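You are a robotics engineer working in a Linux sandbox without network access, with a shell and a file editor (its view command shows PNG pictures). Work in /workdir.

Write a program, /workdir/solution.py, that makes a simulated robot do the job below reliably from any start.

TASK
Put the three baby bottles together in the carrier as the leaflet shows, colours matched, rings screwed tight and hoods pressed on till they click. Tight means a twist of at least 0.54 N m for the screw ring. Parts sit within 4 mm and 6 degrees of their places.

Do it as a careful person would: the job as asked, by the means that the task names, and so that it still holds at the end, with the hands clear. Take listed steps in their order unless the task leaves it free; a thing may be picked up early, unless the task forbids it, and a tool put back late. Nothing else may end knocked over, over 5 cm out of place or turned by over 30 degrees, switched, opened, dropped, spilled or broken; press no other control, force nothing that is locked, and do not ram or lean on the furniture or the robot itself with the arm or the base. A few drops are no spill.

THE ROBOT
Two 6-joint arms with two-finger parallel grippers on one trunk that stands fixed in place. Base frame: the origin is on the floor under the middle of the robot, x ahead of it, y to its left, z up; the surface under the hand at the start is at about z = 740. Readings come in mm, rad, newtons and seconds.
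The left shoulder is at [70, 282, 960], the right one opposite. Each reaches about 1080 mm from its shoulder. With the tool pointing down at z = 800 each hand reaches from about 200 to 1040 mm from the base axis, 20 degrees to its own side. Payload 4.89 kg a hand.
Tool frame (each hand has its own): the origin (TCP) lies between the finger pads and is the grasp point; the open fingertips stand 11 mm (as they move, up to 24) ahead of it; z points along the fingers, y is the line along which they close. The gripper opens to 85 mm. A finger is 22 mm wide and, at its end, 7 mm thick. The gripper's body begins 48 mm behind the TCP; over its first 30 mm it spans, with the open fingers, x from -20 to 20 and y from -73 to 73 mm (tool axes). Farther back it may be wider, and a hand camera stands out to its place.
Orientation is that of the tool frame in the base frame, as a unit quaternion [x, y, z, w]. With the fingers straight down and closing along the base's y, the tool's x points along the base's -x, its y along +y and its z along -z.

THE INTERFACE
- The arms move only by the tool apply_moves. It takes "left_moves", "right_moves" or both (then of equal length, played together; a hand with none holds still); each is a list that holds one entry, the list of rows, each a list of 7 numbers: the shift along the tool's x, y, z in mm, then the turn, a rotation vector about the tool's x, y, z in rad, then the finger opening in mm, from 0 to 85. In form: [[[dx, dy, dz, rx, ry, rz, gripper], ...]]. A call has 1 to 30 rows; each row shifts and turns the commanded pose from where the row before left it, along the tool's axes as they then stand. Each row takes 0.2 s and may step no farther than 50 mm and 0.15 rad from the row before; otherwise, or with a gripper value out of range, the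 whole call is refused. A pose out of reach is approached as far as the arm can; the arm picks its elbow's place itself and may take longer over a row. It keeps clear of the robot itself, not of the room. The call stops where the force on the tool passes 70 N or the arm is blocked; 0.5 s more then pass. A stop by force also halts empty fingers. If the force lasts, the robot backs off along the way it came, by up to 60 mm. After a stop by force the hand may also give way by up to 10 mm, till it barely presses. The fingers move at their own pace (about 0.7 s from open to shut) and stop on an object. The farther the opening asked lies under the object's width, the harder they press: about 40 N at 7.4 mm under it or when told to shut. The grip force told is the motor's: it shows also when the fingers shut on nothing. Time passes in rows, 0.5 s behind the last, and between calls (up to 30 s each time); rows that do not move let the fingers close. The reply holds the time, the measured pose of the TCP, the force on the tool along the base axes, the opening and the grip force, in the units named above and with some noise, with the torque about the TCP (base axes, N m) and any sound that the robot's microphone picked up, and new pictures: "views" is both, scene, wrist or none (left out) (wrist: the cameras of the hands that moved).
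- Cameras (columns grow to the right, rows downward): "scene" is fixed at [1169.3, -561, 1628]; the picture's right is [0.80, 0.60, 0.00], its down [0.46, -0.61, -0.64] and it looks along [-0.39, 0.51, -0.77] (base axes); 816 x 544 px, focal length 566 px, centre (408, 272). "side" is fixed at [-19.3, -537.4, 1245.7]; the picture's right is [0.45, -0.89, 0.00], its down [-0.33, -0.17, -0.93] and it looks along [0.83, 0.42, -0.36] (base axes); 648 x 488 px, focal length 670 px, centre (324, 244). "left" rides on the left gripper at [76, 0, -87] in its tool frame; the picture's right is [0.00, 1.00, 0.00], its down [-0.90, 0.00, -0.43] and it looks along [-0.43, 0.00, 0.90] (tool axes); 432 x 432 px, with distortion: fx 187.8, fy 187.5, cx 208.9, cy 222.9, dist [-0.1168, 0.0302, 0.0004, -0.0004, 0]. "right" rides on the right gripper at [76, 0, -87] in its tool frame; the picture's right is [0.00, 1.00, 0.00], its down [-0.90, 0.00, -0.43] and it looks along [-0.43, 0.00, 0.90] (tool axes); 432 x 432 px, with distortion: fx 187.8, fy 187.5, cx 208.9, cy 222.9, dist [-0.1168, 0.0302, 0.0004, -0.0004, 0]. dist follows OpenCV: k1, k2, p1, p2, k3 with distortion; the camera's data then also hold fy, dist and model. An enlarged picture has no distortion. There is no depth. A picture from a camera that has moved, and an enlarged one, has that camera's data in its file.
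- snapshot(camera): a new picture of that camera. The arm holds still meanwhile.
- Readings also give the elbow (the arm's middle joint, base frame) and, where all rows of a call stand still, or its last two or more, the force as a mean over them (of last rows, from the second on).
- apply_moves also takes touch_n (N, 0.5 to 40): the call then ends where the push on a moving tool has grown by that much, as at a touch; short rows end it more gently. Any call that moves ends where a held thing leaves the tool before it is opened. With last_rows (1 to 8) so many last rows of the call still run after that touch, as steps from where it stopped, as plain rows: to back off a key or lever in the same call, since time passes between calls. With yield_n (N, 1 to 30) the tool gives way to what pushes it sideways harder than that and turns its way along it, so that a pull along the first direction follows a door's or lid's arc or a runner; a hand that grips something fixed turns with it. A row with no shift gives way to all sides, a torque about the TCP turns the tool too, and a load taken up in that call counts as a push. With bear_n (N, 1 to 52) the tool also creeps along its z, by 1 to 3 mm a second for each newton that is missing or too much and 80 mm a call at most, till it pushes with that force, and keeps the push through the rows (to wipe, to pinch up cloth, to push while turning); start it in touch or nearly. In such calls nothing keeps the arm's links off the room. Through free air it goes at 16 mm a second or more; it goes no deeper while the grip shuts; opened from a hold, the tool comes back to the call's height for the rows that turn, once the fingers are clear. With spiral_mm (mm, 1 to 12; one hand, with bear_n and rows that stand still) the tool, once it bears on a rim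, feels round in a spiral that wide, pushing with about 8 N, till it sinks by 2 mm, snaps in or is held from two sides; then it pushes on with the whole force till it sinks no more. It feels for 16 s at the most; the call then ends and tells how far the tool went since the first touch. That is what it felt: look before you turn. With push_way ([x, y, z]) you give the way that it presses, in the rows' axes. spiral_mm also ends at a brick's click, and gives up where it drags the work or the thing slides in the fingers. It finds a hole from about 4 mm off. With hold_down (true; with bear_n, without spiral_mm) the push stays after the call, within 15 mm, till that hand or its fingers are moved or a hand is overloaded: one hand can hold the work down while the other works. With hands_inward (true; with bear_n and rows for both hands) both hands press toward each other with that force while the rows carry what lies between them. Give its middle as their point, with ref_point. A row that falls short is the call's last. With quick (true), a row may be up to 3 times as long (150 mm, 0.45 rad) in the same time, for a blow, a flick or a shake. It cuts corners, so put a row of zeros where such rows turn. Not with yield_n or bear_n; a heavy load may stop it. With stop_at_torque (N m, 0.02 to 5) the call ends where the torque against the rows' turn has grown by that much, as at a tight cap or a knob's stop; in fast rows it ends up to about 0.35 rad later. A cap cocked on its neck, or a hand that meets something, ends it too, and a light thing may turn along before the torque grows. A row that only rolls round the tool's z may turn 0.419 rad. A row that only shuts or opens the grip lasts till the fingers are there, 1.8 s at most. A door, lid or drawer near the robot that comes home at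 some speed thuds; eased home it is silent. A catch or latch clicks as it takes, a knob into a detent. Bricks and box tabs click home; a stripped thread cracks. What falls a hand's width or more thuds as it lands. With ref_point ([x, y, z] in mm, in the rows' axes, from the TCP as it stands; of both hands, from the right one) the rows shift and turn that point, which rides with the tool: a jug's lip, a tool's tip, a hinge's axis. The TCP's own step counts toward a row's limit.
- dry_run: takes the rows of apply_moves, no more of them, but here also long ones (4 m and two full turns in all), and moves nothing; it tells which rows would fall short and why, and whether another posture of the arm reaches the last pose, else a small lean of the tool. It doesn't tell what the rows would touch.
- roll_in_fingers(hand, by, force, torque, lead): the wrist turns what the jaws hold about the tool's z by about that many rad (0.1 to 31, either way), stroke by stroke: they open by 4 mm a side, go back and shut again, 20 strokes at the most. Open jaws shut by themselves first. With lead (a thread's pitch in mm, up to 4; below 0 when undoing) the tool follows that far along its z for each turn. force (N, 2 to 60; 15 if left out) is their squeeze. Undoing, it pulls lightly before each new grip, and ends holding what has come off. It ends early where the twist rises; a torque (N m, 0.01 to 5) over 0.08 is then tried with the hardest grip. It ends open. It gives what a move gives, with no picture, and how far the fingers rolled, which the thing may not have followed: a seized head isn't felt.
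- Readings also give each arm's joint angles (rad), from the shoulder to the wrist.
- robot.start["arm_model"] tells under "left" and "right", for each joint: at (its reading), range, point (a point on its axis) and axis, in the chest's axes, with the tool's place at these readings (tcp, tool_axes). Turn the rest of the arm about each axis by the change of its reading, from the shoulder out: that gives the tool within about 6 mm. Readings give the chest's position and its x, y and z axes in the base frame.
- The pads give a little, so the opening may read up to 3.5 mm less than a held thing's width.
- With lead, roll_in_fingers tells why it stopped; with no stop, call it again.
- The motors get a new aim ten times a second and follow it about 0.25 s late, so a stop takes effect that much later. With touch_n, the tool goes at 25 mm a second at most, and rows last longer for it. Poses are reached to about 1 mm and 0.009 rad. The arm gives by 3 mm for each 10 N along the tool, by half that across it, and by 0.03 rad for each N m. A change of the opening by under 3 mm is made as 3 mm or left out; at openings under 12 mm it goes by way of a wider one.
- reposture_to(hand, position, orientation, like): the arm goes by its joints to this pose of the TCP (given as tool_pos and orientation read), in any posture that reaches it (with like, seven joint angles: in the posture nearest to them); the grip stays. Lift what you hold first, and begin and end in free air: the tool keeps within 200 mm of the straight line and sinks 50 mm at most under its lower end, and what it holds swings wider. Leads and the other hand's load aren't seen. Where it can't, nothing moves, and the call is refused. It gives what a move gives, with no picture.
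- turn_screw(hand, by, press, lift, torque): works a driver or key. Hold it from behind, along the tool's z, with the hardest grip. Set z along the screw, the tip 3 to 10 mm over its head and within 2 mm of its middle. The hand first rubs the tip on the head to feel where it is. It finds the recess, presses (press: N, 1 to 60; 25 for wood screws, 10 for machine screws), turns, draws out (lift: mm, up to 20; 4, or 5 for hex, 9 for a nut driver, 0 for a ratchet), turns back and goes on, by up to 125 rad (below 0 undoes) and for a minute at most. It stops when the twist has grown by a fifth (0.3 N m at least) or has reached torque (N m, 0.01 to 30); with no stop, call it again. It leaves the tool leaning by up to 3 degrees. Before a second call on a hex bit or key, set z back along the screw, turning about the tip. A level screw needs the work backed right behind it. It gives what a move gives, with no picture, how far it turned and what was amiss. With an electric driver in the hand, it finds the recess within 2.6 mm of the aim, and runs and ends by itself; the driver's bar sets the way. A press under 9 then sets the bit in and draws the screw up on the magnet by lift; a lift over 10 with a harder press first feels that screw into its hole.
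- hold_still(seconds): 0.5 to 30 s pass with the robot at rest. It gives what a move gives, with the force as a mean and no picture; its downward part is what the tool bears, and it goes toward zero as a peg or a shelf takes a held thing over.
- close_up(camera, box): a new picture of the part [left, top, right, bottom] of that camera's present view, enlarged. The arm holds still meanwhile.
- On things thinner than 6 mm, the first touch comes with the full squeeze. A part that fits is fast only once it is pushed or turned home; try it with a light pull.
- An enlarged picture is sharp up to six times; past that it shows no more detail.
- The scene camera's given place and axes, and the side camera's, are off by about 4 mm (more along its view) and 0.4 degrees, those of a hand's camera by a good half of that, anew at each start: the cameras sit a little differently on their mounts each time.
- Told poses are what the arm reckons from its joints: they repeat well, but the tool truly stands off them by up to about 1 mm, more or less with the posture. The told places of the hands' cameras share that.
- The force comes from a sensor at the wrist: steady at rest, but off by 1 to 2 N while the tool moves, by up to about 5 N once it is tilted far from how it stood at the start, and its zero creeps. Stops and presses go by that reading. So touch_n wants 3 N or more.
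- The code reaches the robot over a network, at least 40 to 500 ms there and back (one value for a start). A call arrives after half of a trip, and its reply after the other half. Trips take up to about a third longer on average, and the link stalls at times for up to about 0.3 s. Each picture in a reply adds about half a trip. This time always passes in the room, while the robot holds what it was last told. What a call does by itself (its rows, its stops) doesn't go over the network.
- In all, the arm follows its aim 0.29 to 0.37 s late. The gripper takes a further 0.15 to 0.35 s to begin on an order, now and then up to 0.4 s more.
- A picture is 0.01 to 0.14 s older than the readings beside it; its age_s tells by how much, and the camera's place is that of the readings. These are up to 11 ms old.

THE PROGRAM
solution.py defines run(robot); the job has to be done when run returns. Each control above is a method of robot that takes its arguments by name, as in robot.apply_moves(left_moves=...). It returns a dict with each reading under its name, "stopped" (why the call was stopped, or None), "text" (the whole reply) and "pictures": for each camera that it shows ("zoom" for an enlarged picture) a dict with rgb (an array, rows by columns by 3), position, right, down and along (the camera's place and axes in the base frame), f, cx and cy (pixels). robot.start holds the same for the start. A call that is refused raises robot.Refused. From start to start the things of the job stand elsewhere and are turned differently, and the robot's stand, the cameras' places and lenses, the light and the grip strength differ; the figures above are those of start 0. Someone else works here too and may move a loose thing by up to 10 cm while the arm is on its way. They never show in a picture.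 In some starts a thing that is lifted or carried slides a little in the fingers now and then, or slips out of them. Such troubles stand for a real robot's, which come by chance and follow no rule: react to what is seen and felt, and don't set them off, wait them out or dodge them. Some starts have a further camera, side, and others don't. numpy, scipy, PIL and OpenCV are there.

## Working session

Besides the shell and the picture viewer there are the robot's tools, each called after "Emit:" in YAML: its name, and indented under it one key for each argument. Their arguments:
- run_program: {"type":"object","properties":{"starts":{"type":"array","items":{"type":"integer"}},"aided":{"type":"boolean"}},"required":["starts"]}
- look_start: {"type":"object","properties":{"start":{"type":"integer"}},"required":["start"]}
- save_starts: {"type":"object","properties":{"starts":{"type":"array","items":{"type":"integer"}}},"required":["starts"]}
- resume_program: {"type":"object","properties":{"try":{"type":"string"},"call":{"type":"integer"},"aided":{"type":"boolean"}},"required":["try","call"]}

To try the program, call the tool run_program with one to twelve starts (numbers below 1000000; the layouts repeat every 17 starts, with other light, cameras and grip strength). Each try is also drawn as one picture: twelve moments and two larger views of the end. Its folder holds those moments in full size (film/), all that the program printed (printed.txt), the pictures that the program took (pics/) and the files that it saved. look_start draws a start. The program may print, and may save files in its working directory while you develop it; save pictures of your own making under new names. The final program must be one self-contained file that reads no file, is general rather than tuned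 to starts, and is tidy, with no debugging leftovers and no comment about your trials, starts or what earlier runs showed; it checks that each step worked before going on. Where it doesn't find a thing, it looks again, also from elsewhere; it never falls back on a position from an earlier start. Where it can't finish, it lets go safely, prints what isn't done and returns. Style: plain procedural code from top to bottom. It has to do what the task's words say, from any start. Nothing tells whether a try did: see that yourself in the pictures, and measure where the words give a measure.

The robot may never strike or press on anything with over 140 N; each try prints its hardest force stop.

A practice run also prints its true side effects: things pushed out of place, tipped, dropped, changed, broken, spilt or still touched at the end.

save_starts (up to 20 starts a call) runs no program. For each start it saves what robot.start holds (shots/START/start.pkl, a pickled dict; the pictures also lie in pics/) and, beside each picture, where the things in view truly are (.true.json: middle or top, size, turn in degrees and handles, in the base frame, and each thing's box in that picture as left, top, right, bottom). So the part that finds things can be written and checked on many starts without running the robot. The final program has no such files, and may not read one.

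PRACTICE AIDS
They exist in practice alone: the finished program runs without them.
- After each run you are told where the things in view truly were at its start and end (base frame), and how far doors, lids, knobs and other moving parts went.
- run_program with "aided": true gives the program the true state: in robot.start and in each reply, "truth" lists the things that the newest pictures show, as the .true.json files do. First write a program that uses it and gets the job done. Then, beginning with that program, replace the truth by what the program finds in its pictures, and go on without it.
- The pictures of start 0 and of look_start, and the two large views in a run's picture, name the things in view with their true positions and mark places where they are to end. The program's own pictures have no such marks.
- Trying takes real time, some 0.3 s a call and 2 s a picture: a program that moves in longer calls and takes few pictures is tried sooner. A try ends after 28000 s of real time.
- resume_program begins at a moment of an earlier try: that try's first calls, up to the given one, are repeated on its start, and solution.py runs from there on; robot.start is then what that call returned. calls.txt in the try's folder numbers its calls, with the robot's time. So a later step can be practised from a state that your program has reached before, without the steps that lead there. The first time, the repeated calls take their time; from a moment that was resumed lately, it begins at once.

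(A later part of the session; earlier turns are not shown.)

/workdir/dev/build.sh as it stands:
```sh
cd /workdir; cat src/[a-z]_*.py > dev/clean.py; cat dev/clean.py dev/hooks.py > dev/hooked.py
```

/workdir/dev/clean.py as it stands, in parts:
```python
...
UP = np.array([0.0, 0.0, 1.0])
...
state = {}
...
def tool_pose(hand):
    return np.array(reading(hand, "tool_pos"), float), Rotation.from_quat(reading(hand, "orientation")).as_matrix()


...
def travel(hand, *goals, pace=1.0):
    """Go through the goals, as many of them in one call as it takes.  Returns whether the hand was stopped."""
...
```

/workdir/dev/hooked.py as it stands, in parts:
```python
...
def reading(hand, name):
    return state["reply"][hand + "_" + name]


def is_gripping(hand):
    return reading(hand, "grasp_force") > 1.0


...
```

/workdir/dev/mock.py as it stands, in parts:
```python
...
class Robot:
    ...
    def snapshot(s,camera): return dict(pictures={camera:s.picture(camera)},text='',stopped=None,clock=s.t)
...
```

```bash
cd /workdir && python3 - <<'EOF'
import re, glob, numpy as np
L = [l for r in ('052','053') for f in glob.glob(f'runs/{r}_*/log.txt') for l in open(f)]
G = np.array([[float(x) for x in m.groups()] for m in (re.search(r'\]    l .*gap ([\d.]+) ([\d.]+)', l) for l in L) if m])
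s = G[(G[:,0] > 22) & (G[:,0] < 24.2)][:,1]; print('light', len(s), s.mean(), s.std(), np.sort(s)[:12])
L = [l for f in glob.glob('runs/0[34]*/log.txt') for l in open(f)]
G = np.array([[float(x) for x in m.groups()] for m in (re.search(r'\]    [lr] .*gap ([\d.]+) ([\d.]+)', l) for l in L) if m])
s = G[G[:,1] < 4][:,1]; print('empty', len(s), np.sort(s)[-25:])
EOF
grep -B9 "did not get hold" runs/053_start1004/log.txt | cut -c1-190; grep -E "\]    l 2 " runs/053_start1004/log.txt | sed 's/.*gap//' | tr '\n' '|'
```

```text
light 118 2.7677966101694915 0.5135257582588129 [1.8 1.9 1.9 1.9 2.  2.  2.  2.1 2.1 2.1 2.1 2.1]
empty 2308 [0.2 0.2 0.2 0.2 0.2 0.2 0.2 0.2 0.2 0.2 0.2 0.2 0.2 0.2 0.2 0.2 0.3 0.3
 0.3 0.3 0.6 0.7 1.  1.5 2.3]
[241 639]     fit fit_patch latex-teat sup 0.28 [800.3 -58.7 786. ] d [  9.   -1.7  -0.4   2.7   4.6 -62.6] err [  51.5 -273.7   39.6] tilt 0
[241 639] > set_aside latex-teat
[241 639] > pick_up left latex-teat [796.  309.5 757.1   0.    1.9   4.7]
[241 639] > close_on left latex-teat  -6 120
[242 647]    l 17  [703.4 238.8 830.4] F [ 0.  -0.2 -0.7] Tz 0.01 gap 44.8 0.0 
[244 647]     fit close_on latex-teat sup 0.82 [696.2 234.2 766.6] d [ -5.6  -0.    4.9   0.4  -0.9 -11.6] err [-0.7  0.2  2.2] tilt 4
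[245 653]    l 24 {'touch_n': 5.0} [697.5 238.2 779.2] F [ 0.   0.1 -0.6] Tz 0.01 gap 44.8 0.1 
[246 653]     fit close_on latex-teat sup 0.41 [697.2 238.8 758.4] d [  1.1   4.5  -8.2   2.5   0.6 -11.6] err [ 3.2  1.4 -6.2] tilt 4
[247 655]    l 5  [697.3 238.1 834.7] F [-0.3  0.5 -0.9] Tz -0.03 gap 44.8 0.0 
[247 655] !!! TROUBLE the fingers did not get hold of the latex teat
 23.6 2.5 | 26.4 9.2 | 23.6 2.1 | 23.6 2.4 | 23.2 2.8 | 23.2 3.4 | 23.6 2.8 | 26.0 9.0 | 23.6 3.2 | 23.6 2.8 | 26.0 10.1 | 23.6 2.8 | 23.6 2.8 | 23.6 3.0 | 23.6 3.5 | 55.6 0.1 | 31.6 0.0 | 23.6 2.6 | 26.4 9.6 | 23.6 3.5 | 23.6 3.5 | 24.0 2.7 | 24.0 3.0 | 23.6 2.8 | 26.0 10.0 | 23.6 2.7 | 23.6 2.7 | 23.6 3.1 |
```

```bash
cd /workdir && grep -hE "\]    [lr] .*gap [0-9.]+ (0\.[4-9]|[123]\.[0-9]) " runs/0[34]*/log.txt | cut -c1-200; grep -E "NOW|DROP|> set_aside|> sweep|TROUBLE" runs/053_start1004/log.txt | sed -n '14,30p' | cut -c1-200; OMP_NUM_THREADS=1 python3 dev/ov.py 053_start1004 244 246
```

```text
[30 353]    l 14 {'touch_n': 5.0} [888.1 251.3 775.1] F [ 0.9 -0.5  0.1] Tz 0.06 gap 7.2 2.3 heard: thud | stops so far: 1, the hardest at 70 N | stopped in row 10 (left hand): the force on the tool p
[125 558]    l 2  [716.6  15.3 767. ] F [ 0.1 -0.8  0.9] Tz 0.03 gap 25.2 1.5 stopped in row 2 (left hand): the held thing left the tool
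[126 559]    l 2  [716.6  15.3 767.1] F [ 0.  -0.7  0.7] Tz 0.03 gap 25.2 0.6 
[127 566]    l 29 {'touch_n': 5.0} [732.8  77.4 767.3] F [ 0.5 -0.5  0.3] Tz 0.01 gap 25.2 1.0 
[286 935]    r 29 {'touch_n': 5.0} [ 937.2 -127.8  772.7] F [0.6 2.9 2.7] Tz -0.01 gap 32.4 0.7 stopped in row 14 (right hand): touch
[152 495] !!! DROP latex-teat [837.3 100.2 864.9]
[155 496] !!! NOW [([702.0, 281.0, 759.0], 0), ([740.0, 203.0, 759.0], 0), ([868.0, 141.0, 751.0], 110)]
[158 501] > set_aside latex-teat
[170 530] > set_aside latex-teat
[195 582] !!! DROP latex-teat [739.1  72.8 867. ]
[198 584] !!! NOW [([702.0, 281.0, 759.0], 0), ([740.0, 203.0, 759.0], 0), ([743.0, 73.0, 759.0], 0)]
[207 594] !!! TROUBLE the latex teat has moved
[216 609] !!! DROP latex-teat [744.   52.7 864.9]
[219 611] !!! NOW [([702.0, 281.0, 759.0], 0), ([740.0, 203.0, 759.0], 0), ([753.0, 55.0, 759.0], 0)]
[233 633] !!! DROP latex-teat [752.8  20.4 864.7]
[236 635] !!! NOW [([702.0, 281.0, 759.0], 0), ([740.0, 203.0, 759.0], 0), ([710.0, 248.0, 761.0], 4)]
[241 639] > set_aside latex-teat
[247 655] !!! TROUBLE the fingers did not get hold of the latex teat
[250 658] > set_aside latex-teat
[250 658] > sweep_out latex-teat
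[268 700] !!! DROP latex-teat [738.1  -2.5 865.8]
[271 702] !!! NOW [([705.0, 285.0, 759.0], 0), ([740.0, 203.0, 759.0], 0), ([665.0, -58.0, 751.0], 110)]
```

View /workdir/dev/a.png

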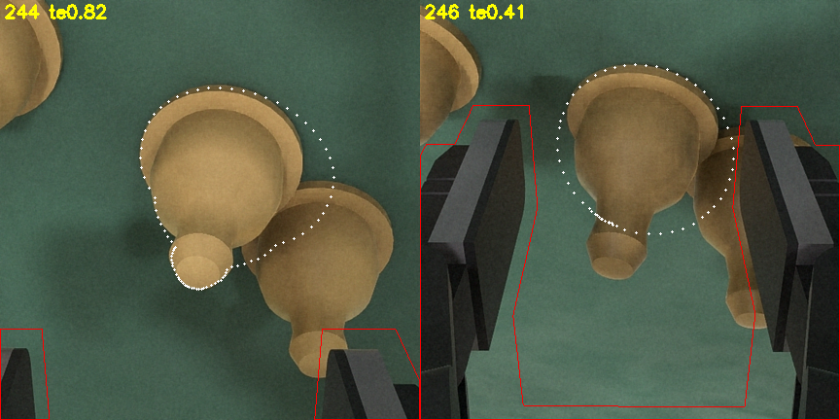

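```bash
cd /workdir && python3 - <<'EOF'
import sys; sys.path.insert(0,'/workdir/dev'); from ed import *
sub(C, 'return reading(hand, "grasp_force") > 1.0', 'return reading(hand, "grasp_force") > 0.7')
EOF
sh dev/build.sh; cp dev/hooked.py solution.py; cp -r src dev/src_v7
```

```text
(no output)
```

Emit:
run_program:
  starts: [5007,201,5011,3001,3002,3003,3004,3005]
  aided: true

```text
start 5007: the program ran to its end; ended at 808 s after 411 calls; force stops 0; side effects: none; picture: runs/054_start5007/film.png
truly, at the start (base frame, mm): bottle carrier middle [847.0, -54.0, 757.0], turned -118.0 degrees; vented bottle middle [796.0, 237.0, 790.0], turned -98.0 degrees; vent tube middle [973.0, 279.0, 795.0], turned -105.0 degrees; latex teat middle [740.0, 315.0, 759.0], turned -128.0 degrees; vented bottle middle [853.0, 142.0, 790.0], turned -95.0 degrees; vent tube middle [956.0, 216.0, 795.0], turned -105.0 degrees; latex teat middle [698.0, 83.0, 759.0], turned -54.0 degrees; vented bottle middle [823.0, 331.0, 790.0], turned -59.0 degrees; vent tube middle [940.0, 153.0, 795.0], turned -105.0 degrees; latex teat middle [743.0, 153.0, 759.0], turned -89.0 degrees; screw ring middle [730.0, -435.0, 750.0], turned -76.0 degrees; bottle hood middle [967.0, -270.0, 763.0], turned -116.0 degrees; screw ring middle [798.0, -276.0, 750.0], turned -98.0 degrees; bottle hood middle [951.0, -471.0, 763.0], turned -106.0 degrees; screw ring middle [676.0, -307.0, 750.0], turned -83.0 degrees; bottle hood middle [872.0, -261.0, 763.0], turned -76.0 degrees
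truly, at the end (base frame, mm): bottle carrier middle [796.0, -64.0, 757.0], turned -98.0 degrees; vented bottle middle [807.0, 25.0, 796.0], turned -131.0 degrees; vent tube middle [807.0, 25.0, 815.0], turned -135.0 degrees; latex teat middle [783.0, -153.0, 868.0], turned 178.0 degrees; vented bottle middle [796.0, -65.0, 796.0], turned -129.0 degrees; vent tube middle [795.0, -64.0, 815.0], turned -140.0 degrees; latex teat middle [795.0, -65.0, 868.0], turned -80.0 degrees; vented bottle middle [784.0, -153.0, 796.0], turned -115.0 degrees; vent tube middle [783.0, -153.0, 815.0], turned -150.0 degrees; latex teat middle [807.0, 25.0, 868.0], turned -113.0 degrees; screw ring middle [807.0, 25.0, 845.0], turned 126.0 degrees; bottle hood middle [807.0, 25.0, 872.0], turned -94.0 degrees; screw ring middle [796.0, -65.0, 845.0], turned 92.0 degrees; bottle hood middle [796.0, -65.0, 872.0], turned -84.0 degrees; screw ring middle [784.0, -153.0, 845.0], turned 96.0 degrees; bottle hood middle [784.0, -153.0, 872.0], turned -67.0 degrees
All three bottles are put together.

start 201: the program ran to its end; ended at 997 s after 474 calls; force stops 0; side effects: none; picture: runs/054_start201/film.png
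truly, at the start (base frame, mm): bottle carrier middle [819.0, -40.0, 757.0], turned -93.0 degrees; vented bottle middle [836.0, 216.0, 790.0], turned -78.0 degrees; vent tube middle [941.0, 225.0, 795.0], turned -82.0 degrees; latex teat middle [752.0, 280.0, 759.0], turned -122.0 degrees; vented bottle middle [806.0, 140.0, 790.0], turned -94.0 degrees; vent tube middle [949.0, 161.0, 795.0], turned -82.0 degrees; latex teat middle [698.0, 207.0, 759.0], turned -69.0 degrees; vented bottle middle [838.0, 335.0, 790.0], turned -63.0 degrees; vent tube middle [958.0, 96.0, 795.0], turned -82.0 degrees; latex teat middle [709.0, 125.0, 759.0], turned -60.0 degrees; screw ring middle [725.0, -460.0, 750.0], turned -112.0 degrees; bottle hood middle [780.0, -279.0, 763.0], turned -124.0 degrees; screw ring middle [685.0, -162.0, 750.0], turned -77.0 degrees; bottle hood middle [865.0, -441.0, 763.0], turned -73.0 degrees; screw ring middle [663.0, -332.0, 750.0], turned -86.0 degrees; bottle hood middle [923.0, -186.0, 763.0], turned -103.0 degrees
truly, at the end (base frame, mm): bottle carrier middle [809.0, -69.0, 757.0], turned -93.0 degrees; vented bottle middle [813.0, 22.0, 796.0], turned -107.0 degrees; vent tube middle [802.0, -159.0, 815.0], turned -120.0 degrees; latex teat middle [802.0, -158.0, 868.0], turned -173.0 degrees; vented bottle middle [808.0, -69.0, 796.0], turned -120.0 degrees; vent tube middle [807.0, -68.0, 815.0], turned -108.0 degrees; latex teat middle [812.0, 22.0, 868.0], turned 42.0 degrees; vented bottle middle [803.0, -159.0, 796.0], turned -110.0 degrees; vent tube middle [812.0, 22.0, 815.0], turned -101.0 degrees; latex teat middle [807.0, -69.0, 868.0], turned -81.0 degrees; screw ring middle [813.0, 22.0, 845.0], turned 93.0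 degrees; bottle hood middle [813.0, 22.0, 872.0], turned -101.0 degrees; screw ring middle [808.0, -69.0, 845.0], turned 110.0 degrees; bottle hood middle [808.0, -69.0, 872.0], turned -46.0 degrees; screw ring middle [803.0, -159.0, 845.0], turned 99.0 degrees; bottle hood middle [803.0, -159.0, 872.0], turned -110.0 degrees
Trying again: the latex teat slipped out of the fingers.
Trying again: the pink hood sat askew in the fingers.
All three bottles are put together.

start 5011: the program ran to its end; ended at 846 s after 412 calls; force stops 0; side effects: none; picture: runs/054_start5011/film.png
truly, at the start (base frame, mm): bottle carrier middle [841.0, -64.0, 757.0], turned -80.0 degrees; vented bottle middle [824.0, 220.0, 790.0], turned -68.0 degrees; vent tube middle [942.0, 312.0, 795.0], turned -101.0 degrees; latex teat middle [673.0, 315.0, 759.0], turned -117.0 degrees; vented bottle middle [809.0, 139.0, 790.0], turned -95.0 degrees; vent tube middle [930.0, 248.0, 795.0], turned -101.0 degrees; latex teat middle [740.0, 234.0, 759.0], turned -75.0 degrees; vented bottle middle [822.0, 342.0, 790.0], turned -65.0 degrees; vent tube middle [918.0, 185.0, 795.0], turned -101.0 degrees; latex teat middle [741.0, 76.0, 759.0], turned -97.0 degrees; screw ring middle [683.0, -409.0, 750.0], turned -115.0 degrees; bottle hood middle [954.0, -385.0, 763.0], turned -83.0 degrees; screw ring middle [810.0, -267.0, 750.0], turned -83.0 degrees; bottle hood middle [820.0, -427.0, 763.0], turned -109.0 degrees; screw ring middle [696.0, -267.0, 750.0], turned -109.0 degrees; bottle hood middle [950.0, -208.0, 763.0], turned -86.0 degrees
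truly, at the end (base frame, mm): bottle carrier middle [810.0, -74.0, 757.0], turned -92.0 degrees; vented bottle middle [815.0, 17.0, 796.0], turned -108.0 degrees; vent tube middle [815.0, 17.0, 815.0], turned -137.0 degrees; latex teat middle [808.0, -163.0, 868.0], turned -174.0 degrees; vented bottle middle [812.0, -75.0, 796.0], turned -128.0 degrees; vent tube middle [812.0, -75.0, 815.0], turned -149.0 degrees; latex teat middle [812.0, -75.0, 868.0], turned -114.0 degrees; vented bottle middle [808.0, -164.0, 796.0], turned -128.0 degrees; vent tube middle [808.0, -163.0, 815.0], turned -146.0 degrees; latex teat middle [815.0, 16.0, 868.0], turned -118.0 degrees; screw ring middle [815.0, 17.0, 845.0], turned 77.0 degrees; bottle hood middle [815.0, 17.0, 872.0], turned -54.0 degrees; screw ring middle [812.0, -75.0, 845.0], turned 137.0 degrees; bottle hood middle [812.0, -75.0, 872.0], turned -85.0 degrees; screw ring middle [808.0, -164.0, 845.0], turned 57.0 degrees; bottle hood middle [808.0, -164.0, 872.0], turned -87.0 degrees
All three bottles are put together.

start 3001: the program ran to its end; ended at 822 s after 416 calls; force stops 0; side effects: none; picture: runs/054_start3001/film.png
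truly, at the start (base frame, mm): bottle carrier middle [847.0, -54.0, 757.0], turned -118.0 degrees; vented bottle middle [796.0, 237.0, 790.0], turned -98.0 degrees; vent tube middle [973.0, 279.0, 795.0], turned -105.0 degrees; latex teat middle [740.0, 315.0, 759.0], turned -128.0 degrees; vented bottle middle [853.0, 142.0, 790.0], turned -95.0 degrees; vent tube middle [956.0, 216.0, 795.0], turned -105.0 degrees; latex teat middle [698.0, 83.0, 759.0], turned -54.0 degrees; vented bottle middle [823.0, 331.0, 790.0], turned -59.0 degrees; vent tube middle [940.0, 153.0, 795.0], turned -105.0 degrees; latex teat middle [743.0, 153.0, 759.0], turned -89.0 degrees; screw ring middle [730.0, -435.0, 750.0], turned -76.0 degrees; bottle hood middle [967.0, -270.0, 763.0], turned -116.0 degrees; screw ring middle [798.0, -276.0, 750.0], turned -98.0 degrees; bottle hood middle [951.0, -471.0, 763.0], turned -106.0 degrees; screw ring middle [676.0, -307.0, 750.0], turned -83.0 degrees; bottle hood middle [872.0, -261.0, 763.0], turned -76.0 degrees
truly, at the end (base frame, mm): bottle carrier middle [797.0, -63.0, 757.0], turned -97.0 degrees; vented bottle middle [807.0, 26.0, 796.0], turned -131.0 degrees; vent tube middle [806.0, 27.0, 815.0], turned -134.0 degrees; latex teat middle [786.0, -154.0, 868.0], turned 177.0 degrees; vented bottle middle [796.0, -63.0, 796.0], turned -132.0 degrees; vent tube middle [796.0, -63.0, 815.0], turned -146.0 degrees; latex teat middle [796.0, -63.0, 868.0], turned -82.0 degrees; vented bottle middle [787.0, -154.0, 796.0], turned -114.0 degrees; vent tube middle [786.0, -154.0, 815.0], turned -151.0 degrees; latex teat middle [806.0, 27.0, 868.0], turned -109.0 degrees; screw ring middle [807.0, 26.0, 845.0], turned 126.0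 degrees; bottle hood middle [807.0, 26.0, 872.0], turned -94.0 degrees; screw ring middle [796.0, -63.0, 845.0], turned 91.0 degrees; bottle hood middle [796.0, -63.0, 872.0], turned -83.0 degrees; screw ring middle [787.0, -154.0, 845.0], turned 95.0 degrees; bottle hood middle [787.0, -154.0, 872.0], turned -67.0 degrees
All three bottles are put together.

start 3002: the program ran to its end; ended at 816 s after 431 calls; force stops 0; side effects: none; picture: runs/054_start3002/film.png
truly, at the start (base frame, mm): bottle carrier middle [899.0, -75.0, 757.0], turned -105.0 degrees; vented bottle middle [814.0, 221.0, 790.0], turned -95.0 degrees; vent tube middle [934.0, 332.0, 795.0], turned -74.0 degrees; latex teat middle [722.0, 289.0, 759.0], turned -75.0 degrees; vented bottle middle [685.0, 55.0, 790.0], turned -99.0 degrees; vent tube middle [952.0, 270.0, 795.0], turned -74.0 degrees; latex teat middle [851.0, 157.0, 759.0], turned -83.0 degrees; vented bottle middle [840.0, 311.0, 790.0], turned -119.0 degrees; vent tube middle [969.0, 207.0, 795.0], turned -74.0 degrees; latex teat middle [755.0, 46.0, 759.0], turned -61.0 degrees; screw ring middle [712.0, -474.0, 750.0], turned -111.0 degrees; bottle hood middle [798.0, -391.0, 763.0], turned -76.0 degrees; screw ring middle [666.0, -178.0, 750.0], turned -93.0 degrees; bottle hood middle [991.0, -469.0, 763.0], turned -115.0 degrees; screw ring middle [787.0, -309.0, 750.0], turned -69.0 degrees; bottle hood middle [764.0, -183.0, 763.0], turned -109.0 degrees
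truly, at the end (base frame, mm): bottle carrier middle [818.0, -116.0, 757.0], turned -101.0 degrees; vented bottle middle [836.0, -28.0, 796.0], turned -125.0 degrees; vent tube middle [802.0, -206.0, 815.0], turned -117.0 degrees; latex teat middle [802.0, -206.0, 868.0], turned -117.0 degrees; vented bottle middle [818.0, -116.0, 796.0], turned -117.0 degrees; vent tube middle [818.0, -116.0, 815.0], turned -106.0 degrees; latex teat middle [836.0, -29.0, 868.0], turned -111.0 degrees; vented bottle middle [802.0, -205.0, 796.0], turned -164.0 degrees; vent tube middle [836.0, -29.0, 815.0], turned -101.0 degrees; latex teat middle [818.0, -117.0, 868.0], turned -79.0 degrees; screw ring middle [836.0, -28.0, 845.0], turned 100.0 degrees; bottle hood middle [836.0, -28.0, 872.0], turned -45.0 degrees; screw ring middle [818.0, -116.0, 845.0], turned 95.0 degrees; bottle hood middle [818.0, -116.0, 872.0], turned -96.0 degrees; screw ring middle [802.0, -205.0, 845.0], turned 153.0 degrees; bottle hood middle [802.0, -205.0, 872.0], turned -111.0 degrees
Trying again: the pink bottle has moved.
All three bottles are put together.

start 3003: the program ran to its end; ended at 960 s after 418 calls; force stops 0; side effects: none; picture: runs/054_start3003/film.png
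truly, at the start (base frame, mm): bottle carrier middle [858.0, -75.0, 757.0], turned -78.0 degrees; vented bottle middle [896.0, 255.0, 790.0], turned -98.0 degrees; vent tube middle [1080.0, 283.0, 795.0], turned -115.0 degrees; latex teat middle [737.0, 328.0, 759.0], turned -84.0 degrees; vented bottle middle [802.0, 119.0, 790.0], turned -110.0 degrees; vent tube middle [1053.0, 223.0, 795.0], turned -115.0 degrees; latex teat middle [688.0, 218.0, 759.0], turned -87.0 degrees; vented bottle middle [811.0, 221.0, 790.0], turned -130.0 degrees; vent tube middle [1026.0, 164.0, 795.0], turned -115.0 degrees; latex teat middle [672.0, 123.0, 759.0], turned -71.0 degrees; screw ring middle [665.0, -414.0, 750.0], turned -84.0 degrees; bottle hood middle [779.0, -285.0, 763.0], turned -95.0 degrees; screw ring middle [667.0, -176.0, 750.0], turned -102.0 degrees; bottle hood middle [885.0, -369.0, 763.0], turned -82.0 degrees; screw ring middle [747.0, -355.0, 750.0], turned -97.0 degrees; bottle hood middle [852.0, -283.0, 763.0], turned -99.0 degrees
truly, at the end (base frame, mm): bottle carrier middle [829.0, -86.0, 757.0], turned -82.0 degrees; vented bottle middle [818.0, 3.0, 796.0], turned -130.0 degrees; vent tube middle [818.0, 2.0, 815.0], turned -134.0 degrees; latex teat middle [818.0, 2.0, 868.0], turned -118.0 degrees; vented bottle middle [830.0, -87.0, 796.0], turned -145.0 degrees; vent tube middle [831.0, -86.0, 815.0], turned -146.0 degrees; latex teat middle [842.0, -176.0, 868.0], turned -124.0 degrees; vented bottle middle [842.0, -176.0, 796.0], turned -169.0 degrees; vent tube middle [842.0, -176.0, 815.0], turned -147.0 degrees; latex teat middle [830.0, -86.0, 868.0], turned -102.0 degrees; screw ring middle [818.0, 3.0, 845.0], turned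 133.0 degrees; bottle hood middle [818.0, 3.0, 872.0], turned -71.0 degrees; screw ring middle [830.0, -87.0, 845.0], turned 77.0 degrees; bottle hood middle [830.0, -87.0, 872.0], turned -63.0 degrees; screw ring middle [842.0, -176.0, 845.0], turned 61.0 degrees; bottle hood middle [842.0, -176.0, 872.0], turned -68.0 degrees
All three bottles are put together.

start 3004: the program ran to its end; ended at 828 s after 413 calls; force stops 0; side effects: none; picture: runs/054_start3004/film.png
truly, at the start (base frame, mm): bottle carrier middle [848.0, -65.0, 757.0], turned -83.0 degrees; vented bottle middle [824.0, 213.0, 790.0], turned -88.0 degrees; vent tube middle [973.0, 325.0, 795.0], turned -99.0 degrees; latex teat middle [702.0, 316.0, 759.0], turned -63.0 degrees; vented bottle middle [726.0, 35.0, 790.0], turned -109.0 degrees; vent tube middle [963.0, 261.0, 795.0], turned -99.0 degrees; latex teat middle [666.0, 195.0, 759.0], turned -97.0 degrees; vented bottle middle [810.0, 350.0, 790.0], turned -115.0 degrees; vent tube middle [953.0, 197.0, 795.0], turned -99.0 degrees; latex teat middle [726.0, 106.0, 759.0], turned -104.0 degrees; screw ring middle [782.0, -485.0, 750.0], turned -116.0 degrees; bottle hood middle [890.0, -357.0, 763.0], turned -107.0 degrees; screw ring middle [747.0, -160.0, 750.0], turned -80.0 degrees; bottle hood middle [864.0, -457.0, 763.0], turned -93.0 degrees; screw ring middle [782.0, -341.0, 750.0], turned -116.0 degrees; bottle hood middle [909.0, -280.0, 763.0], turned -101.0 degrees
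truly, at the end (base frame, mm): bottle carrier middle [829.0, -86.0, 757.0], turned -83.0 degrees; vented bottle middle [818.0, 4.0, 796.0], turned -120.0 degrees; vent tube middle [818.0, 4.0, 815.0], turned -134.0 degrees; latex teat middle [828.0, -87.0, 868.0], turned -100.0 degrees; vented bottle middle [828.0, -87.0, 796.0], turned -125.0 degrees; vent tube middle [828.0, -88.0, 815.0], turned -131.0 degrees; latex teat middle [838.0, -175.0, 868.0], turned -126.0 degrees; vented bottle middle [838.0, -175.0, 796.0], turned -163.0 degrees; vent tube middle [838.0, -176.0, 815.0], turned -136.0 degrees; latex teat middle [818.0, 4.0, 868.0], turned -125.0 degrees; screw ring middle [818.0, 4.0, 845.0], turned 102.0 degrees; bottle hood middle [818.0, 4.0, 872.0], turned -100.0 degrees; screw ring middle [828.0, -87.0, 845.0], turned 111.0 degrees; bottle hood middle [828.0, -87.0, 872.0], turned -66.0 degrees; screw ring middle [838.0, -175.0, 845.0], turned 75.0 degrees; bottle hood middle [838.0, -175.0, 872.0], turned -99.0 degrees
All three bottles are put together.

start 3005: the program ran to its end; ended at 810 s after 446 calls; force stops 0; side effects: none; picture: runs/054_start3005/film.png
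truly, at the start (base frame, mm): bottle carrier middle [841.0, -64.0, 757.0], turned -80.0 degrees; vented bottle middle [824.0, 220.0, 790.0], turned -68.0 degrees; vent tube middle [942.0, 312.0, 795.0], turned -101.0 degrees; latex teat middle [673.0, 315.0, 759.0], turned -117.0 degrees; vented bottle middle [809.0, 139.0, 790.0], turned -95.0 degrees; vent tube middle [930.0, 248.0, 795.0], turned -101.0 degrees; latex teat middle [740.0, 234.0, 759.0], turned -75.0 degrees; vented bottle middle [822.0, 342.0, 790.0], turned -65.0 degrees; vent tube middle [918.0, 185.0, 795.0], turned -101.0 degrees; latex teat middle [741.0, 76.0, 759.0], turned -97.0 degrees; screw ring middle [683.0, -409.0, 750.0], turned -115.0 degrees; bottle hood middle [954.0, -385.0, 763.0], turned -83.0 degrees; screw ring middle [810.0, -267.0, 750.0], turned -83.0 degrees; bottle hood middle [820.0, -427.0, 763.0], turned -109.0 degrees; screw ring middle [696.0, -267.0, 750.0], turned -109.0 degrees; bottle hood middle [950.0, -208.0, 763.0], turned -86.0 degrees
truly, at the end (base frame, mm): bottle carrier middle [831.0, -84.0, 757.0], turned -84.0 degrees; vented bottle middle [821.0, 5.0, 796.0], turned -102.0 degrees; vent tube middle [841.0, -176.0, 815.0], turned -146.0 degrees; latex teat middle [841.0, -176.0, 868.0], turned -165.0 degrees; vented bottle middle [831.0, -84.0, 796.0], turned -89.0 degrees; vent tube middle [820.0, 6.0, 815.0], turned -133.0 degrees; latex teat middle [831.0, -84.0, 868.0], turned -109.0 degrees; vented bottle middle [841.0, -175.0, 796.0], turned -117.0 degrees; vent tube middle [831.0, -85.0, 815.0], turned -129.0 degrees; latex teat middle [820.0, 5.0, 868.0], turned -119.0 degrees; screw ring middle [821.0, 5.0, 845.0], turned 87.0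 degrees; bottle hood middle [821.0, 5.0, 872.0], turned -55.0 degrees; screw ring middle [831.0, -84.0, 845.0], turned 70.0 degrees; bottle hood middle [831.0, -84.0, 872.0], turned -86.0 degrees; screw ring middle [841.0, -175.0, 845.0], turned 68.0 degrees; bottle hood middle [841.0, -175.0, 872.0], turned -95.0 degrees
Trying again: the fingers did not get hold of the yellow bottle.
Trying again: the fingers did not get hold of the pink ring.
All three bottles are put together.
```

```bash
cd /workdir; grep -B8 -A3 "TROUBLE" runs/054_start3005/log.txt | grep -v fit_patch | cut -c1-200; echo ======; grep -B8 -A4 "SLIP" runs/054_start201/log.txt | grep -v fit_patch | cut -c1-220; echo =====; for d in runs/054_*; do awk '/refit_vent/{on=1;n=0} on&&/touch_n/{n++} on&&/fit fit_part/{printf "%d ", n; on=0}' $d/log.txt; done; echo; grep -hE "\]    l .*gap 2[23]\.[0-9] " runs/054_*/log.txt | sed 's/.*gap [0-9.]* //' | awk '{print $1}' | sort -n | head -8 | tr '\n' ' '
```

```text
[92 100]     fit close_on yellow-bottle sup 1.00 [807.7 139.4 740. ] d [-0.7 -0.1  0.   0.   0.   0. ] err [-1.3  0.4  0. ] tilt 0
[93 104]    l 13 {'touch_n': 5.0} [803.5 140.1 848.5] F [ 0.6 -0.3  1. ] Tz 0.01 gap 48.4 0.0 
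[94 104]     fit close_on yellow-bottle sup 0.00 [807.7 139.4 740. ] d [0. 0. 0. 0. 0. 0.] err [ 52.7 -13.6   0. ] tilt 0
[95 106]    l 5  [803.3 140.3 903.6] F [ 0.7 -0.6  0.6] Tz 0.02 gap 48.4 0.0 
[95 106] !!! TROUBLE the fingers did not get hold of the yellow bottle
[95 106] > fit_part bottle yellow
[96 108]    l 8  [860.4  79.9 964.7] F [ 0.8 -0.1  0.7] Tz 0.02 gap 85.2 0.1 
--
[353 614]    l 2  [811.8   7.7 804.8] F [ 2.  -0.5  3.4] Tz 0.1 gap 50.4 33.8 
[354 617]    r 14  [797.1 -92.6 965.1] F [-0.1 -0.2 -0.5] Tz -0.03 gap 62.4 0.0 
[354 617] > close_on right pink-ring  36.2 0
[355 619]    r 6  [817.3   4.8 920. ] F [ 0.4 -0.6 -0.4] Tz -0.03 gap 62.4 0.1 
[356 619]     fit close_on pink-ring sup 1.00 [819.5   3.2 840.3] d [ 2.2 -2.1  0.2 -0.4  0.1 -0. ] err [-0.4  0.2 -0.2] tilt 1
[357 622]    r 13 {'touch_n': 5.0} [819.6   4.  870.5] F [0.4 0.4 1.3] Tz -0.07 gap 62.8 0.1 stopped in row 13 (right hand): touch (hand on the other arm)
[358 622]     fit close_on pink-ring sup 0.90 [818.8   3.4 840.2] d [-0.7  0.2 -0.   0.1 -0.4 -0.1] err [-0.2  0.5 -0.3] tilt 1
[359 624]    r 5  [819.4   3.1 925.5] F [ 0.4  0.  -0.4] Tz -0.04 gap 62.4 0.1 
[359 624] !!! TROUBLE the fingers did not get hold of the pink ring
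[360 626]    l 2  [811.6   8.  804.7] F [ 1.8 -0.7  3.3] Tz 0.08 gap 68.4 0.0 
[361 630]    r 17  [ 668.8 -400.  1000.4] F [0.4 0.3 0.2] Tz -0.03 gap 62.4 0.0 
[362 631]    l 5  [811.7   7.9 919.6] F [ 1.9 -0.3  2.5] Tz 0.01 gap 68.4 0.0 
======
[164 272]     fit close_on latex-teat sup 1.00 [697.7 207.9 740. ] d [0.1 0.1 0.  0.  0.  0. ] err [-0.3  0.9  0.5] tilt 0
[165 276]    l 13 {'touch_n': 5.0} [691.7 208.7 770.9] F [-0.1 -1.1  1.5] Tz 0.1 gap 43.7 0.0 
[166 276]     fit close_on latex-teat sup 0.95 [697.  208.2 740. ] d [-0.7  0.3  0.   0.   0.   0. ] err [-1.   1.2  0.5] tilt 0
[167 279]    l 2  [691.9 208.4 770.7] F [-0.5 -1.5  1. ] Tz 0.11 gap 25.5 8.5 stopped in row 2 (left hand): the held thing left the tool
[168 281]    l 2  [691.8 208.4 770.6] F [-0.3 -1.2  1.4] Tz 0.1 gap 23.9 4.2 stopped in row 2 (left hand): the held thing left the tool
[169 282]    l 2  [691.8 208.4 770.6] F [-0.2 -1.4  1.4] Tz 0.11 gap 23.7 4.6 
[170 282]     fit pick_up latex-teat sup 0.93 [697.6 208.1 740. ] d [-0.1  0.2  0.   0.   0.   0. ] err [-1.4  0.1 -0.5] tilt 0
[171 284]    l 25  [691.5 208.3 892.3] F [-0.5 -2.   0.5] Tz 0.13 gap 22.1 0.1 stopped in row 7 (left hand): the held thing left the tool
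[171 284] !!! SLIP latex-teat [697.3 208.  861.7  -0.   -0.    0. ]
[172 284] !!! NOW [('latex teat', [752.0, 280.0, 759.0], 0), ('latex teat', [658.0, 206.0, 750.0], 110), ('latex teat', [709.0, 125.0, 759.0], 0)]
[173 287]    l 4  [691.6 208.4 902.3] F [-0.3 -1.6  0.4] Tz 0.11 gap 43.9 0.0 
[173 287] !!! TROUBLE the latex teat slipped out of the fingers
[173 287] > fit_part teat blue
=====
2 2 2 2 2 2 2 2 2 2 2 2 2 2 2 2 2 2 2 2 2 2 2 2 
0.1 2.0 2.1 2.2 2.2 2.4 2.6 2.6 
```

```bash
cd /workdir && grep -l "other arm" runs/*/log.txt; grep -c "" /dev/null; grep -h "other arm" runs/*/log.txt | cut -c1-200; sed -n '/^\[34[7-9] /,/^\[37[3-6] /p' runs/054_start3005/log.txt | grep -v fit_patch | cut -c1-170 | tail -32; grep -c "" runs/054_start201/calls.txt; sed -n '168,173p' runs/054_start201/calls.txt
cat > dev/lift.py <<'EOF'


def run(robot):
    state.update(robot=robot, reply=dict(robot.start), heard="", opening={"left": 14.5, "right": 85.0})
    H = "left"
    p, axes = tool_pose(H)
    for goal in ([p + UP * 122, np.array([800, -150, 900.0])], [p + UP * 122], [np.array([800, -150, 900.0])]):
        travel(H, *[(g, axes) for g in goal], pace=0.8)
        T = robot.snapshot(camera="left")["truth"]
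        t = min((t for t in T if "teat" in t["name"]), key=lambda t: np.linalg.norm(np.array(t["centre"]) - tool_pose(H)[0]))
        print(tool_pose(H)[0], reading(H, "finger_gap"), reading(H, "grasp_force"), state["reply"]["stopped"], axes.T @ (t["centre"] - tool_pose(H)[0]), t["tilt"])
EOF
cat dev/clean.py dev/lift.py > solution.py
```

```text
runs/054_start3005/log.txt
0
[357 622]    r 13 {'touch_n': 5.0} [819.6   4.  870.5] F [0.4 0.4 1.3] Tz -0.07 gap 62.8 0.1 stopped in row 13 (right hand): touch (hand on the other arm)
[347 601] > close_on left pink-bottle  -11.8 58
[348 602]    l 3  [811.6   6.9 919.3] F [ 1.4 -1.3  2.4] Tz 0.18 gap 68.4 0.1 
[349 602]     fit close_on pink-bottle sup 1.00 [817.4   5.2 746. ] d [ -1.3   0.3  -0.   -0.1   0.7 -15.7] err [-2.1  1.1 -0. ] tilt 0
[350 609]    l 30 {'touch_n': 5.0} [811.7   8.3 854.8] F [ 2.1 -0.2  2.4] Tz 0.0 gap 68.4 0.1 
[351 612]    l 10 {'touch_n': 5.0} [811.8   7.6 804.6] F [ 2.  -0.3  2.9] Tz 0.04 gap 68.4 0.2 
[352 612]     fit close_on pink-bottle sup 0.90 [817.9   5.6 744.6] d [ 0.5  0.3 -1.4  0.2 -0.4 -0. ] err [-1.9  1.4 -1.4] tilt 0
[353 614]    l 2  [811.8   7.7 804.8] F [ 2.  -0.5  3.4] Tz 0.1 gap 50.4 33.8 
[354 617]    r 14  [797.1 -92.6 965.1] F [-0.1 -0.2 -0.5] Tz -0.03 gap 62.4 0.0 
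[354 617] > close_on right pink-ring  36.2 0
[355 619]    r 6  [817.3   4.8 920. ] F [ 0.4 -0.6 -0.4] Tz -0.03 gap 62.4 0.1 
[356 619]     fit close_on pink-ring sup 1.00 [819.5   3.2 840.3] d [ 2.2 -2.1  0.2 -0.4  0.1 -0. ] err [-0.4  0.2 -0.2] tilt 1
[357 622]    r 13 {'touch_n': 5.0} [819.6   4.  870.5] F [0.4 0.4 1.3] Tz -0.07 gap 62.8 0.1 stopped in row 13 (right hand): touch (hand on the other arm)
[358 622]     fit close_on pink-ring sup 0.90 [818.8   3.4 840.2] d [-0.7  0.2 -0.   0.1 -0.4 -0.1] err [-0.2  0.5 -0.3] tilt 1
[359 624]    r 5  [819.4   3.1 925.5] F [ 0.4  0.  -0.4] Tz -0.04 gap 62.4 0.1 
[359 624] !!! TROUBLE the fingers did not get hold of the pink ring
[360 626]    l 2  [811.6   8.  804.7] F [ 1.8 -0.7  3.3] Tz 0.08 gap 68.4 0.0 
[361 630]    r 17  [ 668.8 -400.  1000.4] F [0.4 0.3 0.2] Tz -0.03 gap 62.4 0.0 
[362 631]    l 5  [811.7   7.9 919.6] F [ 1.9 -0.3  2.5] Tz 0.01 gap 68.4 0.0 
[362 631] > tighten pink
[363 633]    l 3  [811.7   7.9 919.6] F [ 1.7 -0.3  2.2] Tz 0.02 gap 68.4 0.0 
[364 633]     fit refit_bottle pink-bottle sup 1.00 [817.7   5.  746. ] d [ 0.3 -0.2  0.   0.   0.   0. ] err [-1.8  0.9 -0. ] tilt 0
[364 633] > close_on left pink-bottle  -11.8 58
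[365 634]    l 3  [812.7   7.7 919.6] F [2. 0. 3.] Tz 0.0 gap 68.4 0.0 
[366 634]     fit close_on pink-bottle sup 1.00 [817.3   5.2 746.4] d [-0.4  0.2  0.4  0.3 -0.2  8.6] err [-2.4  1.   0.4] tilt 0
[367 641]    l 30 {'touch_n': 5.0} [810.7   7.3 819.6] F [ 1.3 -0.5  3.1] Tz 0.1 gap 68.4 0.0 
[368 642]    l 3 {'touch_n': 5.0} [810.5   7.1 804.6] F [ 1.4 -1.   2.7] Tz 0.16 gap 68.4 0.1 
[369 642]     fit close_on pink-bottle sup 0.94 [817.5   4.9 744.9] d [ 0.3 -0.3 -1.5  0.1 -0.1  0. ] err [-2.2  0.6 -1.1] tilt 0
[370 644]    l 2  [810.9   7.3 804.7] F [ 2.  -0.4  3. ] Tz 0.04 gap 51.6 37.4 
[371 647]    r 14  [796.2 -92.  964.9] F [-0.6  0.2  0.2] Tz -0.03 gap 62.4 0.0 
[371 647] > close_on right pink-ring  36.2 0
[372 649]    r 6  [816.7   5.2 920.1] F [-0.1 -0.1  0. ] Tz -0.03 gap 62.4 0.0 
[373 649]     fit close_on pink-ring sup 1.00 [819.5   4.7 840.2] d [ 2.2 -0.5 -0.  -0.2  0.3 -0.2] err [-0.4  0.8 -0.3] tilt 0
474
168 282.0 s apply_moves
169 282.3 s close_up
170 284.5 s apply_moves
171 284.8 s snapshot
172 287.0 s apply_moves
173 289.3 s apply_moves
```

Emit:
resume_program:
  try: "054_start201"
  call: 170
  aided: true

```text
start 201: the program ran to its end; ended at 301 s after 6 calls; force stops 0; side effects: none; picture: runs/055_start201/film.png
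truly, at the start (base frame, mm): bottle carrier middle [819.0, -40.0, 757.0], turned -93.0 degrees; vented bottle middle [836.0, 216.0, 790.0], turned -78.0 degrees; vent tube middle [941.0, 225.0, 795.0], turned -82.0 degrees; latex teat middle [752.0, 280.0, 759.0], turned -122.0 degrees; vented bottle middle [806.0, 140.0, 790.0], turned -94.0 degrees; vent tube middle [949.0, 161.0, 795.0], turned -82.0 degrees; latex teat middle [698.0, 207.0, 759.0], turned -69.0 degrees; vented bottle middle [838.0, 335.0, 790.0], turned -63.0 degrees; vent tube middle [958.0, 96.0, 795.0], turned -82.0 degrees; latex teat middle [709.0, 125.0, 759.0], turned -60.0 degrees; screw ring middle [725.0, -460.0, 750.0], turned -112.0 degrees; bottle hood middle [780.0, -279.0, 763.0], turned -124.0 degrees; screw ring middle [685.0, -162.0, 750.0], turned -77.0 degrees; bottle hood middle [865.0, -441.0, 763.0], turned -73.0 degrees; screw ring middle [663.0, -332.0, 750.0], turned -86.0 degrees; bottle hood middle [923.0, -186.0, 763.0], turned -103.0 degrees
truly, at the end (base frame, mm): bottle carrier middle [808.0, -69.0, 757.0], turned -93.0 degrees; vented bottle middle [812.0, 21.0, 796.0], turned -91.0 degrees; vent tube middle [802.0, -158.0, 815.0], turned -109.0 degrees; latex teat middle [752.0, 280.0, 759.0], turned -122.0 degrees; vented bottle middle [808.0, -70.0, 796.0], turned -112.0 degrees; vent tube middle [808.0, -70.0, 815.0], turned -101.0 degrees; latex teat middle [658.0, 206.0, 751.0], turned -76.0 degrees; vented bottle middle [803.0, -158.0, 796.0], turned -99.0 degrees; vent tube middle [811.0, 21.0, 815.0], turned -84.0 degrees; latex teat middle [709.0, 125.0, 759.0], turned -60.0 degrees; screw ring middle [725.0, -460.0, 750.0], turned -112.0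 degrees; bottle hood middle [780.0, -279.0, 763.0], turned -124.0 degrees; screw ring middle [685.0, -162.0, 750.0], turned -77.0 degrees; bottle hood middle [865.0, -441.0, 763.0], turned -73.0 degrees; screw ring middle [663.0, -332.0, 750.0], turned -86.0 degrees; bottle hood middle [923.0, -186.0, 763.0], turned -103.0 degrees
[ 799.2 -149.8  900.2] 14.0 0.1 None [162.22964589 262.33634325  91.92227698] 0
[ 692.6  208.8 1013.1] 14.0 0.0 None [123.2734148   -8.10222006 233.75078446] 110
[ 799.6 -151.2  900.8] 14.0 0.0 None [162.9590987  263.68010697  92.29936804] 0
```

Emit:
resume_program:
  try: "054_start201"
  call: 169
  aided: true

```text
start 201: the program ran to its end; ended at 292 s after 6 calls; force stops 0; side effects: none; picture: runs/056_start201/film.png
truly, at the start (base frame, mm): bottle carrier middle [819.0, -40.0, 757.0], turned -93.0 degrees; vented bottle middle [836.0, 216.0, 790.0], turned -78.0 degrees; vent tube middle [941.0, 225.0, 795.0], turned -82.0 degrees; latex teat middle [752.0, 280.0, 759.0], turned -122.0 degrees; vented bottle middle [806.0, 140.0, 790.0], turned -94.0 degrees; vent tube middle [949.0, 161.0, 795.0], turned -82.0 degrees; latex teat middle [698.0, 207.0, 759.0], turned -69.0 degrees; vented bottle middle [838.0, 335.0, 790.0], turned -63.0 degrees; vent tube middle [958.0, 96.0, 795.0], turned -82.0 degrees; latex teat middle [709.0, 125.0, 759.0], turned -60.0 degrees; screw ring middle [725.0, -460.0, 750.0], turned -112.0 degrees; bottle hood middle [780.0, -279.0, 763.0], turned -124.0 degrees; screw ring middle [685.0, -162.0, 750.0], turned -77.0 degrees; bottle hood middle [865.0, -441.0, 763.0], turned -73.0 degrees; screw ring middle [663.0, -332.0, 750.0], turned -86.0 degrees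; bottle hood middle [923.0, -186.0, 763.0], turned -103.0 degrees
truly, at the end (base frame, mm): bottle carrier middle [808.0, -69.0, 757.0], turned -93.0 degrees; vented bottle middle [812.0, 21.0, 796.0], turned -91.0 degrees; vent tube middle [802.0, -158.0, 815.0], turned -109.0 degrees; latex teat middle [752.0, 280.0, 759.0], turned -122.0 degrees; vented bottle middle [808.0, -70.0, 796.0], turned -112.0 degrees; vent tube middle [808.0, -70.0, 815.0], turned -101.0 degrees; latex teat middle [749.0, 169.0, 751.0], turned -164.0 degrees; vented bottle middle [803.0, -158.0, 796.0], turned -99.0 degrees; vent tube middle [811.0, 21.0, 815.0], turned -84.0 degrees; latex teat middle [709.0, 125.0, 759.0], turned -60.0 degrees; screw ring middle [725.0, -460.0, 750.0], turned -112.0 degrees; bottle hood middle [780.0, -279.0, 763.0], turned -124.0 degrees; screw ring middle [685.0, -162.0, 750.0], turned -77.0 degrees; bottle hood middle [865.0, -441.0, 763.0], turned -73.0 degrees; screw ring middle [663.0, -332.0, 750.0], turned -86.0 degrees; bottle hood middle [923.0, -186.0, 763.0], turned -103.0 degrees
[691.3 208.3 886.2] 14.3 0.1 stopped in row 7 (left hand): the held thing left the tool; the commanded pose is now the measured one [ -9.59460653 -34.56216218 148.67017344] 109
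[691.7 208.4 892.5] 14.3 0.1 None [ -8.21128179 -33.63160413 153.81609166] 110
[ 799.1 -150.   899.2] 14.3 0.1 None [161.80911689 262.5518717   91.01304497] 0
```

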